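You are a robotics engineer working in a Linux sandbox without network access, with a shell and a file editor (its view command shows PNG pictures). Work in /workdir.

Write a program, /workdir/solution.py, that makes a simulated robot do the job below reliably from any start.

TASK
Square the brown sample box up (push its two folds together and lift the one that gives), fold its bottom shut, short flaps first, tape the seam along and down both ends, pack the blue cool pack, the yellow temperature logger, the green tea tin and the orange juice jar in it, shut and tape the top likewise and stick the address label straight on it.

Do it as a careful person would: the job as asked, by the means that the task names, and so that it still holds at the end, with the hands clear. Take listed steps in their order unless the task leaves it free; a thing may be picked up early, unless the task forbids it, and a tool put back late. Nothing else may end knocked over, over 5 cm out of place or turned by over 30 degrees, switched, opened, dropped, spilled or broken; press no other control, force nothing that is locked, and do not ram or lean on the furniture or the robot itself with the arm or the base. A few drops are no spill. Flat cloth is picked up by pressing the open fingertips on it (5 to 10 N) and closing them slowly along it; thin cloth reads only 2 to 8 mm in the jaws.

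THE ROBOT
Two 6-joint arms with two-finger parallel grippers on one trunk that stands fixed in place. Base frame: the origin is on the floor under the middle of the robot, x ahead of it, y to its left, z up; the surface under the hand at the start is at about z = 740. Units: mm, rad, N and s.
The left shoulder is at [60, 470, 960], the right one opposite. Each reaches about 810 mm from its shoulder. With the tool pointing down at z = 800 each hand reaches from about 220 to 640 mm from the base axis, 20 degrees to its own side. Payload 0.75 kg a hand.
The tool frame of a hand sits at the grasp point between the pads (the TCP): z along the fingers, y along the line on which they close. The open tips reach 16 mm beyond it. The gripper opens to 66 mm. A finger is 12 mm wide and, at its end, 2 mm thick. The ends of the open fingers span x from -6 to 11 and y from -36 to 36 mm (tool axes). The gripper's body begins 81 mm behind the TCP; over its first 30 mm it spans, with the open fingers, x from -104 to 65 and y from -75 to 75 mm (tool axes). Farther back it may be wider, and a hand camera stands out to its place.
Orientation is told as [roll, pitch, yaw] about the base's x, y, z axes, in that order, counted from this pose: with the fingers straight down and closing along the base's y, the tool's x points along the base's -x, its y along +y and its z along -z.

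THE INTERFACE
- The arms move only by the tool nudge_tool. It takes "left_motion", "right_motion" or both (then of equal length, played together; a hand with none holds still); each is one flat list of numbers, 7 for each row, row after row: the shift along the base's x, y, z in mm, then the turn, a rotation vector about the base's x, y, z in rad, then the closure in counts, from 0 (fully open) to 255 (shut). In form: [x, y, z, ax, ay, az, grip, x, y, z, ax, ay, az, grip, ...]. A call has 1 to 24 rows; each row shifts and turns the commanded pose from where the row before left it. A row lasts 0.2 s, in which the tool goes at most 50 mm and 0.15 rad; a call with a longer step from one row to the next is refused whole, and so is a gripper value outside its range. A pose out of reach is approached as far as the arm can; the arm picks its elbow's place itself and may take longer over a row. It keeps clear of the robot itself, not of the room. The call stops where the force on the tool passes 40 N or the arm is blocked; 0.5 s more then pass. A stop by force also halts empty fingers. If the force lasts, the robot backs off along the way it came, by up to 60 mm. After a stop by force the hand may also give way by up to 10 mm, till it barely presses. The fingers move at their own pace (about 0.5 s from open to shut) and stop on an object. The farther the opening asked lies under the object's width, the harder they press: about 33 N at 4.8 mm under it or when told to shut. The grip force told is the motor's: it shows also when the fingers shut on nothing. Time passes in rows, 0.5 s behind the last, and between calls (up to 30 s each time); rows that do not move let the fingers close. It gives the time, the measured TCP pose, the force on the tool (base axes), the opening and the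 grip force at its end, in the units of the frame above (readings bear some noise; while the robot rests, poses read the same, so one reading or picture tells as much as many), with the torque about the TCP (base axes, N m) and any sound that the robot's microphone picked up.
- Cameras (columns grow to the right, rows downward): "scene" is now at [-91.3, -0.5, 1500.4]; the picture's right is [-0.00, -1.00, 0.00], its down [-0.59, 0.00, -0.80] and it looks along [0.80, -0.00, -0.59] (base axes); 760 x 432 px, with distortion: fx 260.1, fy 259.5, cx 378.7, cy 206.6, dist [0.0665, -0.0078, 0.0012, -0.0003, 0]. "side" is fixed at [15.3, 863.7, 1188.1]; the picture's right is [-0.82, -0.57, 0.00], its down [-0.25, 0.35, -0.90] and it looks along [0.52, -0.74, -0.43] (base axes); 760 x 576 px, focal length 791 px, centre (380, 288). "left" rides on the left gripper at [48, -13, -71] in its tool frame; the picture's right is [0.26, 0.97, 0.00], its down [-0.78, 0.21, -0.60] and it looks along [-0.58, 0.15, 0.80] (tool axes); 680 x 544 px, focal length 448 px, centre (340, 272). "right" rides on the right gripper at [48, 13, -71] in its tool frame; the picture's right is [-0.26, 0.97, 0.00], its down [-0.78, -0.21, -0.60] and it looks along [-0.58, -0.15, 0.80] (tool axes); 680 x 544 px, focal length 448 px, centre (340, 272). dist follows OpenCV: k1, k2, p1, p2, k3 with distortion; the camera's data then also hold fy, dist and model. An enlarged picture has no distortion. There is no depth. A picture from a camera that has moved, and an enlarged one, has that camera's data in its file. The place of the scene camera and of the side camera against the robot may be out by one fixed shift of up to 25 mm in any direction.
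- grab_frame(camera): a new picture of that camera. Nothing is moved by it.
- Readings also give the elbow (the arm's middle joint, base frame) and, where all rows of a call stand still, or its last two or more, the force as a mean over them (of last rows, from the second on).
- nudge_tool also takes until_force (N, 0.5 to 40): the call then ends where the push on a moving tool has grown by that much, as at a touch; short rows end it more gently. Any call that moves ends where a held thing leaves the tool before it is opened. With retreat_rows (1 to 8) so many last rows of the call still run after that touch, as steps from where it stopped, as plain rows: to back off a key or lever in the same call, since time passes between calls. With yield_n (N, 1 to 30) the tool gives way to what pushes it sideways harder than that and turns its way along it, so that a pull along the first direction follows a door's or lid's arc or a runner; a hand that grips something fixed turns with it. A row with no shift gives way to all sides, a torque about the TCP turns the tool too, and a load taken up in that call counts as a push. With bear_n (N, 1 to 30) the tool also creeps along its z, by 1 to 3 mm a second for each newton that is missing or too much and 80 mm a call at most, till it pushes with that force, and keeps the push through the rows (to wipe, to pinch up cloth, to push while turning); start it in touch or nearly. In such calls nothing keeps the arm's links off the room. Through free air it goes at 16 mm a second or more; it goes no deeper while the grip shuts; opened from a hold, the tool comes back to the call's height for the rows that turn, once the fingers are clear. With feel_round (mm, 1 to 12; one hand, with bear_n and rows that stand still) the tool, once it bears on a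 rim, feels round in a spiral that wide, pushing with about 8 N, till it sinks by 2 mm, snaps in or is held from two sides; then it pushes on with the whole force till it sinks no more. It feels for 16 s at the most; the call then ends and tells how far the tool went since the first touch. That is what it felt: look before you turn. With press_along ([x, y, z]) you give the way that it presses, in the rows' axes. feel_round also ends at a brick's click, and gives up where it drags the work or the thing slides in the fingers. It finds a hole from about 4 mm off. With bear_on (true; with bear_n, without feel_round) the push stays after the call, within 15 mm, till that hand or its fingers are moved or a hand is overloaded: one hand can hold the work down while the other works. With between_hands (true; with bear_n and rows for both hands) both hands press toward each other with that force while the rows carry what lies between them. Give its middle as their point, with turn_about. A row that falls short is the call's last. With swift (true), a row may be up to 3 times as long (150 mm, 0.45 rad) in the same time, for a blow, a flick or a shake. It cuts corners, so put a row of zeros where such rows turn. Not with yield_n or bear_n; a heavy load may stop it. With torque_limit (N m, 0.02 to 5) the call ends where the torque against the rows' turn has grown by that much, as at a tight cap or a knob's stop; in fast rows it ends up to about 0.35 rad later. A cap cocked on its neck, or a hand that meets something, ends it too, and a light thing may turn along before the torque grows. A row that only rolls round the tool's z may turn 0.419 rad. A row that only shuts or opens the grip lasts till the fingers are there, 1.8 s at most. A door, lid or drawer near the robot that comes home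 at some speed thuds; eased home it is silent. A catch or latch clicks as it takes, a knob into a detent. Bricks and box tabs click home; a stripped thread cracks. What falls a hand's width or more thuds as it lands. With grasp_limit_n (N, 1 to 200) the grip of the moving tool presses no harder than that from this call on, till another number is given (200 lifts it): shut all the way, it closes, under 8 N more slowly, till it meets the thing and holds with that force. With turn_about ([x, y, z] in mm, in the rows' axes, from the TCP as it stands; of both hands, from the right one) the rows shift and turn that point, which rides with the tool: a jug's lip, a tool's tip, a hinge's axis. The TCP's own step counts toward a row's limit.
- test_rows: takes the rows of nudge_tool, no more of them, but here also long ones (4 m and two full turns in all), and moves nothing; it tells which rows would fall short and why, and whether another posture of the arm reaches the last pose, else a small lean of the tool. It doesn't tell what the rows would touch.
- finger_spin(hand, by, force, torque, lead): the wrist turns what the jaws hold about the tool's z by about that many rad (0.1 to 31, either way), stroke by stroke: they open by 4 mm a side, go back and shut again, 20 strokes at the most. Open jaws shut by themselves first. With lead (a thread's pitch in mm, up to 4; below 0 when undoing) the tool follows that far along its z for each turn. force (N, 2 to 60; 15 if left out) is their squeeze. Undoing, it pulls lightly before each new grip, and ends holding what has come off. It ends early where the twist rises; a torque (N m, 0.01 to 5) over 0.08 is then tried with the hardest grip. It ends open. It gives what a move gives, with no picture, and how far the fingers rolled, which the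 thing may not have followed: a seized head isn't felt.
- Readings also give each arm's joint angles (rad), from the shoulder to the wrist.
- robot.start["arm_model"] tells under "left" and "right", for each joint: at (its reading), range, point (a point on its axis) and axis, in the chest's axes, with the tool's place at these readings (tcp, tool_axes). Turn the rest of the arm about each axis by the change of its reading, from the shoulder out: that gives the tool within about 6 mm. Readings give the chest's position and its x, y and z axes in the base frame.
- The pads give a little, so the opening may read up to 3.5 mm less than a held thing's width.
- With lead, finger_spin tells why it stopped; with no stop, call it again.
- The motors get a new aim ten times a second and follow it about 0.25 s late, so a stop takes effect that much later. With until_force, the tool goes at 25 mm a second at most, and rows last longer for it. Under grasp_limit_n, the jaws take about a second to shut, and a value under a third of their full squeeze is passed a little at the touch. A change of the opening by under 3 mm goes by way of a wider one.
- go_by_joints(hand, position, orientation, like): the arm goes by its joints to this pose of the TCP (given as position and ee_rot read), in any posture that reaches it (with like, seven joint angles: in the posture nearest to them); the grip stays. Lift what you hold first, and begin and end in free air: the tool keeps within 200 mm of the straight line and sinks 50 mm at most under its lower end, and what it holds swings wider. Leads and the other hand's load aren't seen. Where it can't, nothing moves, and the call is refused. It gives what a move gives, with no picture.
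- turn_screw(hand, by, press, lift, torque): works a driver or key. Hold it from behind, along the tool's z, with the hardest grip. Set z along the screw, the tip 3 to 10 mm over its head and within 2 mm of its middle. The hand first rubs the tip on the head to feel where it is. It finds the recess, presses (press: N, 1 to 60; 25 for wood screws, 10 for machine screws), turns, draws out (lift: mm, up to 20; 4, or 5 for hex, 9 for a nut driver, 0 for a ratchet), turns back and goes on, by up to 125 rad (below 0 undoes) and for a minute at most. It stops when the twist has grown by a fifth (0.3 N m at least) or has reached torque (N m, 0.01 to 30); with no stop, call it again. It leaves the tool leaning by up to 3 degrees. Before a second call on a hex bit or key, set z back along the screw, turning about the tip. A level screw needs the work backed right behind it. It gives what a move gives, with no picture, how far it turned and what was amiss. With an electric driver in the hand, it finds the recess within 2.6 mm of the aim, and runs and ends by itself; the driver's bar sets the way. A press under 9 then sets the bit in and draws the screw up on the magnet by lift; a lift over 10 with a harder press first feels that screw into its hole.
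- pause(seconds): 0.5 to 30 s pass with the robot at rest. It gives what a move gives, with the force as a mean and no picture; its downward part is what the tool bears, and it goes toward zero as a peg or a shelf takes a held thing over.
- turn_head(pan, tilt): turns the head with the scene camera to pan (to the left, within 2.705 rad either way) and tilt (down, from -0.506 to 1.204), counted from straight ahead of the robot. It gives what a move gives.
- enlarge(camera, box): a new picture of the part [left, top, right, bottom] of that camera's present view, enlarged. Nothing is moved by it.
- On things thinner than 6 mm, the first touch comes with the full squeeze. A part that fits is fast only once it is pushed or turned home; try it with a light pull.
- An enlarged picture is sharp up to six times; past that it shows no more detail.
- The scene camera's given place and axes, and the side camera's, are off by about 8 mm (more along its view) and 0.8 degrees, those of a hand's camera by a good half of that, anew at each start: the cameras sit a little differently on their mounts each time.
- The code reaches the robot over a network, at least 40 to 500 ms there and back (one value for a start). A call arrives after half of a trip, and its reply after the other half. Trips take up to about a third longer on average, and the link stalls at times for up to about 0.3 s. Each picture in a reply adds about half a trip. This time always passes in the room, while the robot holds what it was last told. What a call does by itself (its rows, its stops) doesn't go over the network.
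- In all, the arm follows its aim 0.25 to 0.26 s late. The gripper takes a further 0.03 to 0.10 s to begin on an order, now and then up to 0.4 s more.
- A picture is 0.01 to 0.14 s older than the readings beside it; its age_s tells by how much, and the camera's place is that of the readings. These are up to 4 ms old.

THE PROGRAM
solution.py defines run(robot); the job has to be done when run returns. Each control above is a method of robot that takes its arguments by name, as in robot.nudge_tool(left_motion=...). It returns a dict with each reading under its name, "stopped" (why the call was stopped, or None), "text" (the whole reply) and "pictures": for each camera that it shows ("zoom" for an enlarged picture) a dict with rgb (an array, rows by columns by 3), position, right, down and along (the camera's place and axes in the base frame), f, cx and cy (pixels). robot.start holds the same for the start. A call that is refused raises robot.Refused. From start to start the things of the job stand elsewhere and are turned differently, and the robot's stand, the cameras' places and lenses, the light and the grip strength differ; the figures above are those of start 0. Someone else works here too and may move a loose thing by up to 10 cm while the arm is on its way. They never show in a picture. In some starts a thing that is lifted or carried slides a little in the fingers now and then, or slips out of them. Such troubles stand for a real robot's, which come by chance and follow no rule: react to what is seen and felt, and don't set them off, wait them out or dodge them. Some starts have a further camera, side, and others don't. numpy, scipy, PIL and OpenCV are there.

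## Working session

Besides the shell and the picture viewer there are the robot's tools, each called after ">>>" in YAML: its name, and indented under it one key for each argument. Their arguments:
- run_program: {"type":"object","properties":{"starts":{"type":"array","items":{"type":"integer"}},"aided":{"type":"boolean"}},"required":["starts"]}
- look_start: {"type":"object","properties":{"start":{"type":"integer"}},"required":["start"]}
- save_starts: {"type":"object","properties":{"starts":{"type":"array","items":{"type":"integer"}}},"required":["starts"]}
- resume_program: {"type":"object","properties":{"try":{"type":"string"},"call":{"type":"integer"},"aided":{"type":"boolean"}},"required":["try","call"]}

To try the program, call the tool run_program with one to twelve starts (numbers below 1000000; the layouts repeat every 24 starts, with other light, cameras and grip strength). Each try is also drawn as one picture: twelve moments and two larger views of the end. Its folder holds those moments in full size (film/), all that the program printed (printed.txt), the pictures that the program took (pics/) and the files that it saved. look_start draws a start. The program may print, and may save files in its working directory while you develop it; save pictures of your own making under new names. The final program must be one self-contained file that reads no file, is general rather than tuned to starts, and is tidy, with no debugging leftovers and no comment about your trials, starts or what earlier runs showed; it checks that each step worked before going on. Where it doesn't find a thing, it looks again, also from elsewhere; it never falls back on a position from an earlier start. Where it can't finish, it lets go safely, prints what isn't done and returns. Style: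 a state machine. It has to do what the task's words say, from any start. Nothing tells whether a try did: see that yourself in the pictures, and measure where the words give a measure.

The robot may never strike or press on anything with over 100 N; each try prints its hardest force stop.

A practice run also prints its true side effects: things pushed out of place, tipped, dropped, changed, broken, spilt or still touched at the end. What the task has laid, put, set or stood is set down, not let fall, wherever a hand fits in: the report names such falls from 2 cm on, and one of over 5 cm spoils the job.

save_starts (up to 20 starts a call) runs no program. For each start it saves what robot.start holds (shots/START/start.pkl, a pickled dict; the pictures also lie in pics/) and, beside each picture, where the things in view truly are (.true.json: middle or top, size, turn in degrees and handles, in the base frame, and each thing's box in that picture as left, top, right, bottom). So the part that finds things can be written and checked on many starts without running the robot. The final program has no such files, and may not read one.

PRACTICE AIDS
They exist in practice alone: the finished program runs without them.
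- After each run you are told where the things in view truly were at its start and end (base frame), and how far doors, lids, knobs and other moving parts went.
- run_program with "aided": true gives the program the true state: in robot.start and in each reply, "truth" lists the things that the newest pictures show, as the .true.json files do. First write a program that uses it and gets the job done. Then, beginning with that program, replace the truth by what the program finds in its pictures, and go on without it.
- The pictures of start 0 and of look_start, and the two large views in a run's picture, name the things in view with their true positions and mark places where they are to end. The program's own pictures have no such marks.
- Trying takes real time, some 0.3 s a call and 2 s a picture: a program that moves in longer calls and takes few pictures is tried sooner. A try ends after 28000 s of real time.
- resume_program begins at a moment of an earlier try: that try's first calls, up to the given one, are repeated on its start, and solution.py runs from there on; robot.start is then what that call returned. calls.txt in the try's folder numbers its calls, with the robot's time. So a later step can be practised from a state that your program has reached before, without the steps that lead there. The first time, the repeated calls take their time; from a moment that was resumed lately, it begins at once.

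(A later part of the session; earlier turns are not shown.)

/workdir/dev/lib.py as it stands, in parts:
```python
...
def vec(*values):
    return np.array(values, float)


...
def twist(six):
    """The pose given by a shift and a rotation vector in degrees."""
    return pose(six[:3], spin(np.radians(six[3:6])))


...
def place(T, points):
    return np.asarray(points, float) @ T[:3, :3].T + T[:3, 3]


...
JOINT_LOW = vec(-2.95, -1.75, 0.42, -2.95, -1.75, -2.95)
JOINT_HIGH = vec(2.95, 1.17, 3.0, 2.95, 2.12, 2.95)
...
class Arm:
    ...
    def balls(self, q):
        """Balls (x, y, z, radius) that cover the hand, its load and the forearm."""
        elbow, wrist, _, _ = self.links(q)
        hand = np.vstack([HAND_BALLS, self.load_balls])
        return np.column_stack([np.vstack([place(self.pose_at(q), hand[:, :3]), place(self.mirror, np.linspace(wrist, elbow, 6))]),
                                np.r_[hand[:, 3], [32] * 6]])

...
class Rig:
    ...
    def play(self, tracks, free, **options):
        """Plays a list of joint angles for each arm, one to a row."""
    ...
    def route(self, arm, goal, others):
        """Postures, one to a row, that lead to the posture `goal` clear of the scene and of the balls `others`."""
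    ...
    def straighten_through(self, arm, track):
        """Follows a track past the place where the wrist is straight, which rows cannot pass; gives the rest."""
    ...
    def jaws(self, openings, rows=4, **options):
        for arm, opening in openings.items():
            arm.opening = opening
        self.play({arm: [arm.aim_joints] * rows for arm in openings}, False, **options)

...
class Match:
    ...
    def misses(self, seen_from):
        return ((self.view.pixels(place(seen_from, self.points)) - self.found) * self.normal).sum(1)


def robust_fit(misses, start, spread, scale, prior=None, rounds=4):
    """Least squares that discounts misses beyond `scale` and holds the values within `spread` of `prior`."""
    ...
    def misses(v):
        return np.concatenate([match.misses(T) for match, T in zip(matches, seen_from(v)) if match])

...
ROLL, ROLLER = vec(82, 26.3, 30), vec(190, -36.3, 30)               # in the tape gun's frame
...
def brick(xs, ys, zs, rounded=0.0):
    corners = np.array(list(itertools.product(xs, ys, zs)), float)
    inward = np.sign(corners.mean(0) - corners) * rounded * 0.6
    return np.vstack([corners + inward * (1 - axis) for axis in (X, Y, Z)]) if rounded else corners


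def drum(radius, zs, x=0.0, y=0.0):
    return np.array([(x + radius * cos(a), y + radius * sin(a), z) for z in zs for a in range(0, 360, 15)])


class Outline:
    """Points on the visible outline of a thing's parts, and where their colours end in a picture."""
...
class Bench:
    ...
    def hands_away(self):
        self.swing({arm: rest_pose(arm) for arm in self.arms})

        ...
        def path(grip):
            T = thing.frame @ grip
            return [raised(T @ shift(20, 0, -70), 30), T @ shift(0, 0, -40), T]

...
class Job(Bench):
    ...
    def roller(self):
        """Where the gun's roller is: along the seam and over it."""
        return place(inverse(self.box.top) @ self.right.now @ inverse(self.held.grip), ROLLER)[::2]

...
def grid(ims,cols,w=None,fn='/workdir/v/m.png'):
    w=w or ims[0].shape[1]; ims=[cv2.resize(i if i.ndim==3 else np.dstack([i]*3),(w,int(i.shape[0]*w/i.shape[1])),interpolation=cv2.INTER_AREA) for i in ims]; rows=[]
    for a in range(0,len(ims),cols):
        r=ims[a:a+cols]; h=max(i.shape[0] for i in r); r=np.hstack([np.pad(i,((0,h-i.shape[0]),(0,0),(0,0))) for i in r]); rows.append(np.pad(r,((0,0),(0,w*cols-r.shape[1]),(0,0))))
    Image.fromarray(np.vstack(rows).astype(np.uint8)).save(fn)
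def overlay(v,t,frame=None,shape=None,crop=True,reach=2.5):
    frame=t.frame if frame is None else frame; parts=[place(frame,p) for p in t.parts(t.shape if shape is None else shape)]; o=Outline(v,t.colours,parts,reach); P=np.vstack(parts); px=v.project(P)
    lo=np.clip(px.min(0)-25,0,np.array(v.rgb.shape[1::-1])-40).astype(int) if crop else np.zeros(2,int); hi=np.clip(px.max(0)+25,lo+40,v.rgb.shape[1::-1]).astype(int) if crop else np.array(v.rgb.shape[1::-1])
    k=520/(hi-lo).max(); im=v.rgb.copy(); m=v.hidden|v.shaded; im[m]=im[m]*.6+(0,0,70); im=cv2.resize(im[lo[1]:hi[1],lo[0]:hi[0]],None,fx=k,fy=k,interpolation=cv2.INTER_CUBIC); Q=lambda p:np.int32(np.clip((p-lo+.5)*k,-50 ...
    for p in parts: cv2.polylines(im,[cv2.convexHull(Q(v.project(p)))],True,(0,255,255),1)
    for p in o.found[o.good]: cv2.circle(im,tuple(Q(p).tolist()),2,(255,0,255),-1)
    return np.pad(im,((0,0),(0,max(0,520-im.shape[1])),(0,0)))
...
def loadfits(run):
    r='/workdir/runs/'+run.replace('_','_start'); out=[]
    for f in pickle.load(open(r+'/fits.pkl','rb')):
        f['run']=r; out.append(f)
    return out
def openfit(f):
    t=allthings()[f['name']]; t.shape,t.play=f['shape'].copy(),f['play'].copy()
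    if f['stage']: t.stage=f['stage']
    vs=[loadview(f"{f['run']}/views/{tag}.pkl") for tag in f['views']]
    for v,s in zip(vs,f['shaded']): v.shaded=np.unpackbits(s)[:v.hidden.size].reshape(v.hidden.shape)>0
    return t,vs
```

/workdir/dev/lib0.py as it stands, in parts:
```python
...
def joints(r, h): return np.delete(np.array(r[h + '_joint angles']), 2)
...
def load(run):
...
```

View /workdir/v/m.png

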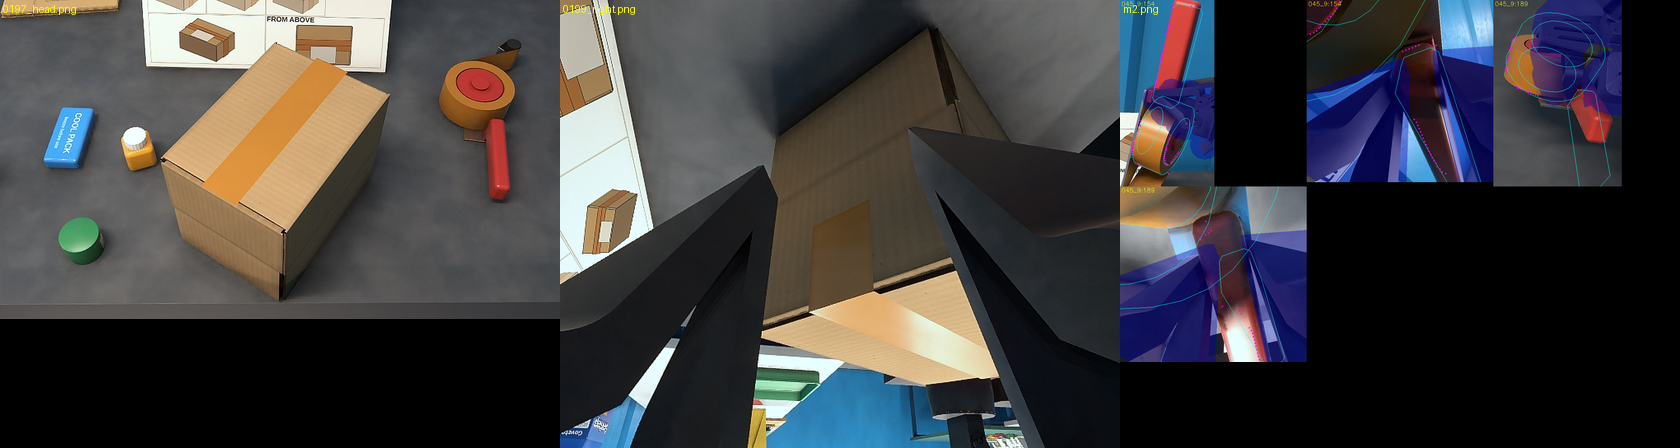

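View /workdir/v/m2.png

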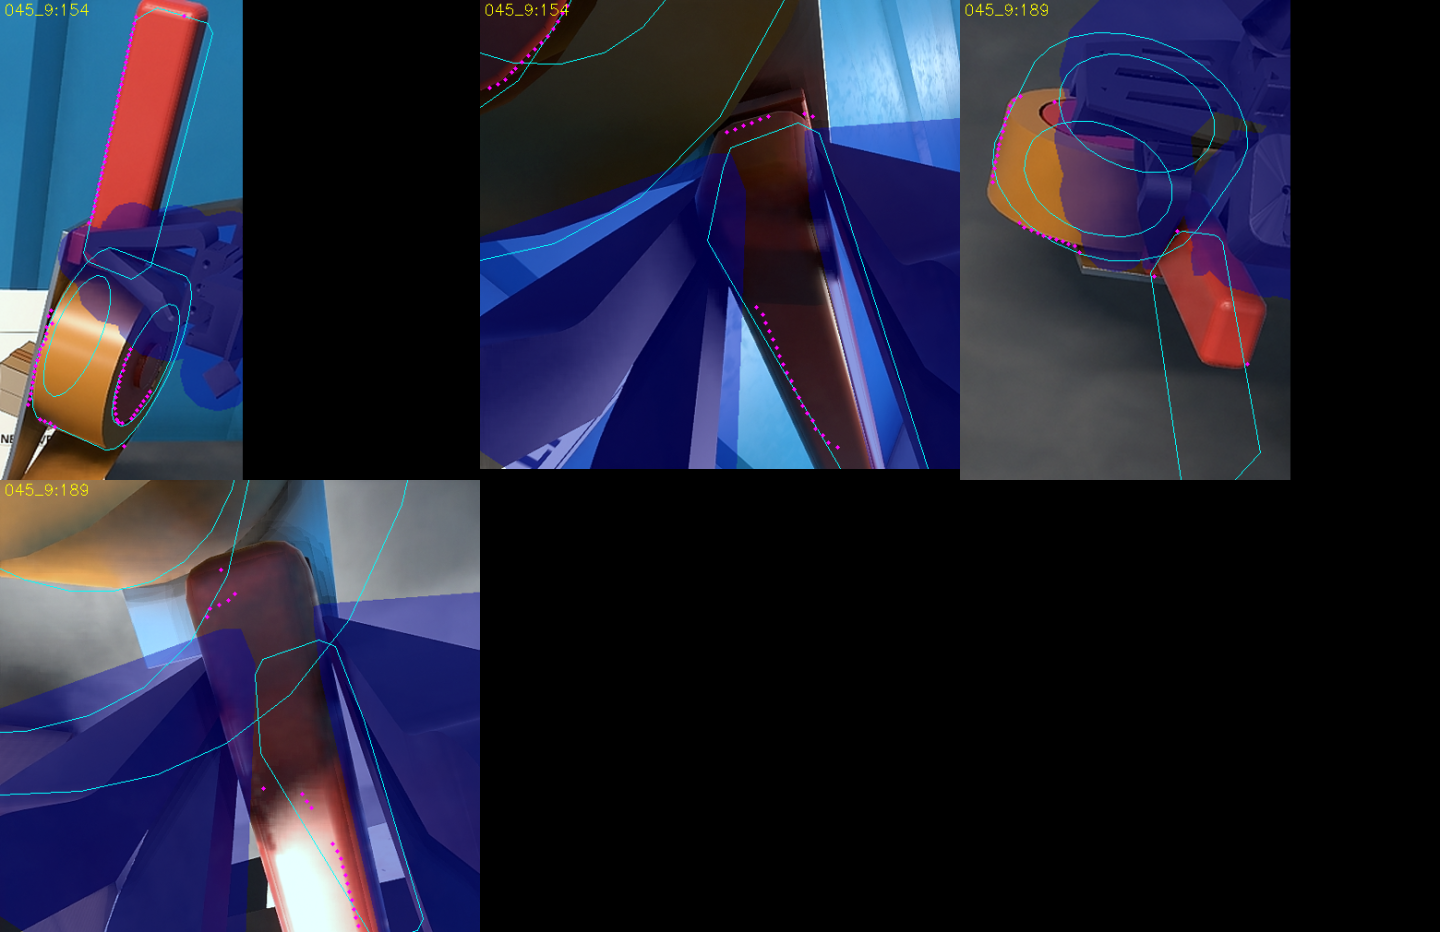

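```bash
cd /workdir
python3 - <<'E'
import sys; sys.path.insert(0,'/workdir/dev')
from lib import *
ims=[]
for n in (142,144,154):
    f=[f for f in loadfits('045_9') if f['n']==n][-1]; t,vs=openfit(f)
    for v in vs:
        v.rgb=np.uint8(255*(v.rgb/255)**.7); ims.append(overlay(v,t,f['r'][1] if n<150 else f['guess'],crop=n!=144 and 'right' not in v.file))
grid(ims,4,420)
E
```

```text
(no output)
```

View /workdir/v/m.png

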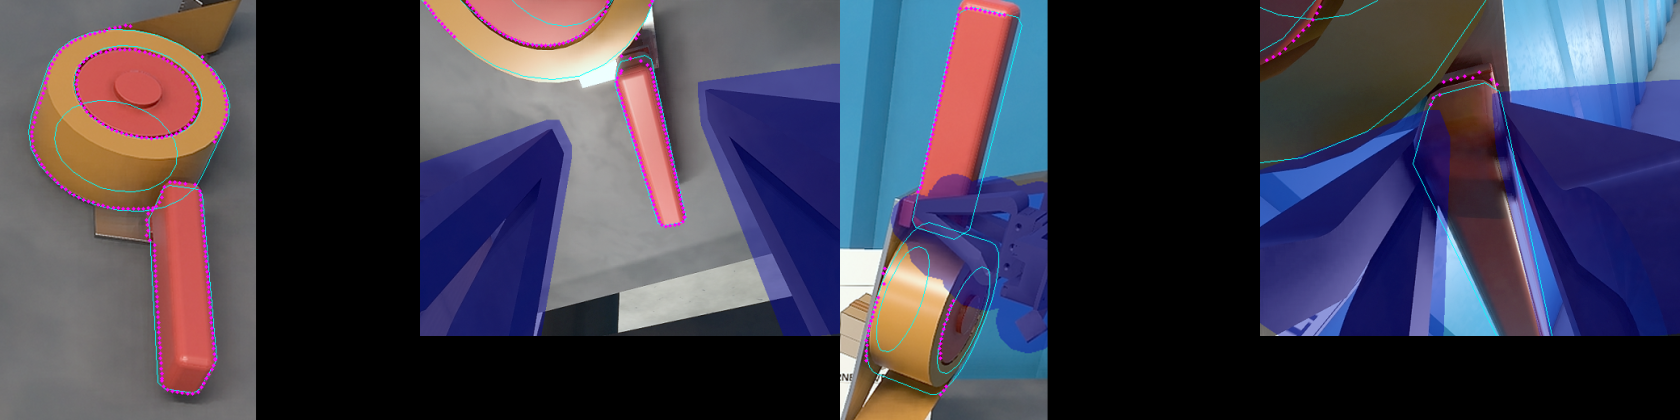

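```bash
cd /workdir && cat > dev/a23.py <<'E'
import sys; sys.path.insert(0,'/workdir/dev')
from lib import *
names='hub_r hub_z roll_r roll_z0 roll_z1 x0 x1 hw z0 z1 rnd ry'.split()
p0=vec(38,56,55,6,54,-107,18,11.3,12,48,6,26.3)
def parts(p): return [drum(p[0],(p[1]-2,p[1]),82,p[11]),drum(p[0],(4,6),82,p[11]),drum(p[2],p[3:5],82,p[11]),brick(p[5:7],(-p[7],p[7]),p[8:10],p[10])]
data=[]
for run in ('034_3','034_14','045_9'):
    for f in loadfits(run):
        if f['name']=='tape gun' and f['state'] in('take_gun','tape'):
            t,vs=openfit(f)
            if f['state']=='take_gun': data.append(([vs[0]],f['r'][1],(10,10,1,.3,.3,5)))
            else: data+=[([v],f['guess'],(3,2,3,1,1,1)) for v in vs]
print(len(data))
spread=np.r_[[3]*12,np.concatenate([d[2] for d in data])]; v=np.zeros(len(spread))
fr=lambda v,i:data[i][1]@twist(v[12+6*i:18+6*i])
for reach in (8,6,4,3,3,2):
    O=[(i,Outline(w,t.colours,[place(fr(v,i),p) for p in parts(p0+v[:12])],reach)) for i,d in enumerate(data) for w in d[0]]
    def m(v):
        P=np.vstack(parts(p0+v[:12])); return np.concatenate([o.misses(place(fr(v,i),P)) for i,o in O])
    v=robust_fit(m,v,spread,max(reach/6,.4),rounds=2); print(np.median(abs(m(v))))
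print(dict(zip(names,(p0+v[:12]).round(1).tolist()))); print(v[12:].reshape(-1,6)); print([round(o.good.sum()/o.count,2) for i,o in O])
E
python3 dev/a23.py
```

```text
9
0.3637103307090745
0.32214461730152666
0.24849707063609378
0.19612045841797357
0.198480111697283
0.1513391483558657
{'hub_r': 36.6, 'hub_z': 55.0, 'roll_r': 53.8, 'roll_z0': 4.7, 'roll_z1': 55.8, 'x0': -108.0, 'x1': 23.8, 'hw': 10.4, 'z0': 12.0, 'z1': 47.2, 'rnd': 5.9, 'ry': 26.6}
[[-0.3 -0.1  0.3 -0.  -0.1  0.1]
 [-1.3 -0.1  0.9  0.  -0.  -0. ]
 [-0.2 -0.9 -0.2  0.   0.2 -0.5]
 [-1.5  0.2  0.1 -0.  -0.   0.2]
 [-0.1 -0.5 -0.1 -0.  -0.1  0.2]
 [-1.8  0.1 -0.5 -0.   0.  -0. ]
 [-1.8  0.1 -0.5 -0.   0.  -0. ]
 [-4.6  1.1 -0.1 -0.5  0.2  0.5]
 [-1.3 -2.3 -1.   0.5 -0.3  1. ]]
[np.float64(0.96), np.float64(0.85), np.float64(0.92), np.float64(0.79), np.float64(0.93), np.float64(0.81), np.float64(0.81), np.float64(0.55), np.float64(0.07)]
```

```bash
cd /workdir && python3 - <<'E'
import pickle
s=pickle.load(open('/workdir/shots/3/start.pkl','rb'))
print([(j.get('name'),j['range']) for j in s['arm_model']['right']['joints']])
import numpy as np
for n,name,k,rep,p in pickle.load(open('/workdir/runs/045_start9/log.pkl','rb')):
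    if n in(146,148,150,151,152,160,165,171,181,182): print(n,np.delete(rep['right_joint angles'],2))
E
cat > dev/x1.py <<'E'
def start_hook(job):
    rig,right=job.rig,job.right
    job.hands_away()
    JOINT_LOW[[3,5]]=-3.2; JOINT_HIGH[[3,5]]=3.2
    def go(q):
        try: rig.play({right:list(np.linspace(right.aim_joints,q,2+int(abs(q-right.aim_joints).max()/.1)))+[q]*2},False)
        except Trouble as e: print(e)
        print(np.round(q[3:],2).tolist(),np.round(right.joints[3:],3).tolist())
    q=right.aim_joints.copy()
    for a in(2.9,3.0,3.06,3.1,3.13,0): q[5]=a; go(q.copy())
    q=vec(.3,.1,1.7,2.,-1.,0); rig.play({right:rig.straighten_through(right,rig.route(right,q,job.left.balls(job.left.joints)))},True)
    for a in(2.9,3.0,3.06,3.1,3.13,2.5): q[3]=a; go(q.copy())
    job.state='done'
E
./b dev/job.py dev/x1.py
```

```text
Traceback (most recent call last):
  File "<stdin>", line 3, in <module>
KeyError: 'joints'
```

>>> run_program:
  starts: [3]
  aided: true

```text
start 3: the program ran to its end; ended at 47 s after 18 calls; force stops 0; side effects: none; picture: runs/046_start3/film.png
truly, at the start (base frame, mm): brown sample box middle [415.0, 170.0, 742.0], turned -90.0 degrees; blue cool pack middle [585.0, 454.0, 752.0], turned 176.0 degrees; brown sample box inside top [370.0, 170.0, 828.0], turned -90.0 degrees; yellow temperature logger middle [416.0, 466.0, 750.0], turned -163.0 degrees; green tea tin middle [301.0, 328.0, 760.0], turned 100.0 degrees; orange juice jar middle [407.0, 358.0, 770.0], turned 14.0 degrees; address label middle [410.0, -390.0, 815.0], turned -90.0 degrees; brown sample box back bottom flap middle [321.0, 0.0, 752.0], turned to 0.0 degrees (shut 90.0, open 0.0); brown sample box back wall middle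 [415.0, 0.0, 752.0], turned to 178.0 degrees (shut 90.0, open 0.0); brown sample box back top flap middle [509.0, 0.0, 752.0], turned to 0.0 degrees (shut 90.0, open 0.0); brown sample box front bottom flap middle [321.0, 170.0, 742.0], turned to 0.0 degrees (shut 90.0, open 0.0); brown sample box left bottom flap middle [325.0, 205.0, 749.0], turned to 0.0 degrees (shut 90.0, open 0.0); brown sample box left wall middle [415.0, 205.0, 749.0], turned to 2.0 degrees (shut 90.0, open 0.0); red tape gun middle [424.0, -233.0, 769.0], turned 5.0 degrees; brown sample box front top flap middle [509.0, 170.0, 742.0], turned to 0.0 degrees (shut 90.0, open 0.0); brown sample box left top flap middle [505.0, 205.0, 749.0], turned to 0.0 degrees (shut 90.0, open 0.0)
truly, at the end (base frame, mm): brown sample box middle [415.0, 170.0, 742.0], turned -90.0 degrees; blue cool pack middle [585.0, 454.0, 752.0], turned 176.0 degrees; brown sample box inside top [370.0, 170.0, 828.0], turned -90.0 degrees; yellow temperature logger middle [416.0, 466.0, 750.0], turned -163.0 degrees; green tea tin middle [301.0, 328.0, 760.0], turned 100.0 degrees; orange juice jar middle [407.0, 358.0, 770.0], turned 14.0 degrees; address label middle [410.0, -390.0, 815.0], turned -90.0 degrees; label feeder middle [436.0, -390.0, 777.0], turned -90.0 degrees; red tape gun middle [424.0, -233.0, 769.0], turned 5.0 degrees; stapler arm middle [865.0, -471.0, 781.0], turned to -0.0 degrees (shut 0.0, open 9.0); brown sample box left bottom flap middle [325.0, 205.0, 749.0], turned to 0.0 degrees (shut 90.0, open 0.0); stapler middle [865.0, -470.0, 756.0], turned -102.0 degrees; brown sample box left wall middle [415.0, 205.0, 749.0], turned to 2.0 degrees (shut 90.0, open 0.0)
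truly, parts that move: brown sample box back bottom flap turns from 90 (shut) to 0 (open) degrees: 0 at the start, 0 to 0 on the way, 0 at the end; brown sample box back wall turns from 90 (shut) to 0 (open) degrees: 178 at the start, 178 to 178 on the way, 178 at the end; brown sample box back top flap turns from 90 (shut) to 0 (open) degrees: 0 at the start, 0 to 0 on the way, 0 at the end; brown sample box front bottom flap turns from 90 (shut) to 0 (open) degrees: 0 at the start, 0 to 0 on the way, 0 at the end; brown sample box left bottom flap turns from 90 (shut) to 0 (open) degrees: 0 at the start, 0 to 0 on the way, 0 at the end; brown sample box left wall turns from 90 (shut) to 0 (open) degrees: 2 at the start, 2 to 2 on the way, 2 at the end; brown sample box front top flap turns from 90 (shut) to 0 (open) degrees: 0 at the start, 0 to 0 on the way, 0 at the end; brown sample box left top flap turns from 90 (shut) to 0 (open) degrees: 0 at the start, 0 to 0 on the way, 0 at the end
[0.0, 1.6, 2.9] [0.009, 1.587, 2.883]
[0.0, 1.6, 3.0] [0.009, 1.585, 2.981]
[0.0, 1.6, 3.06] [0.005, 1.585, 3.053]
[0.0, 1.6, 3.1] [0.005, 1.585, 3.058]
[0.0, 1.6, 3.13] [0.005, 1.585, 3.058]
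[0.0, 1.6, 0.0] [-0.007, 1.597, -0.054]
[2.9, -1.0, 0.0] [2.897, -1.011, -0.002]
[3.0, -1.0, 0.0] [2.993, -1.011, 0.0]
[3.06, -1.0, 0.0] [3.053, -1.012, 0.005]
[3.1, -1.0, 0.0] [3.061, -1.005, 0.035]
the arm was stopped: out of reach
[3.13, -1.0, 0.0] [3.061, -1.004, 0.035]
[2.5, -1.0, 0.0] [2.501, -1.002, 0.012]
ended in done lying call 18
real 24 cpu 1
```

```bash
cd /workdir && wc -l src/*.py dev/job.py dev/tail.py && cat b
```

```text
  124 src/10_geometry.py
  380 src/20_arm.py
  164 src/30_vision.py
  144 src/40_calibrate.py
  226 src/50_things.py
  108 src/55_paths.py
  550 src/60_job.py
   59 dev/job.py
   76 dev/tail.py
 1831 total
#!/bin/bash
# b [experiment.py] : build solution.py (final form without argument) and dev/lib.py
cd /workdir
python3 - "$@" <<'P'
import sys,glob
src='\n\n\n'.join(open(f).read().strip('\n') for f in sorted(glob.glob('src/*.py')))+'\n'
open('dev/lib.py','w').write(src+open('dev/off.py').read())
if len(sys.argv)>1: src+=open('dev/tail.py').read()+''.join(open(f).read() for f in sys.argv[1:])
compile(src,'solution.py','exec'); open('solution.py','w').write(src)
P
```

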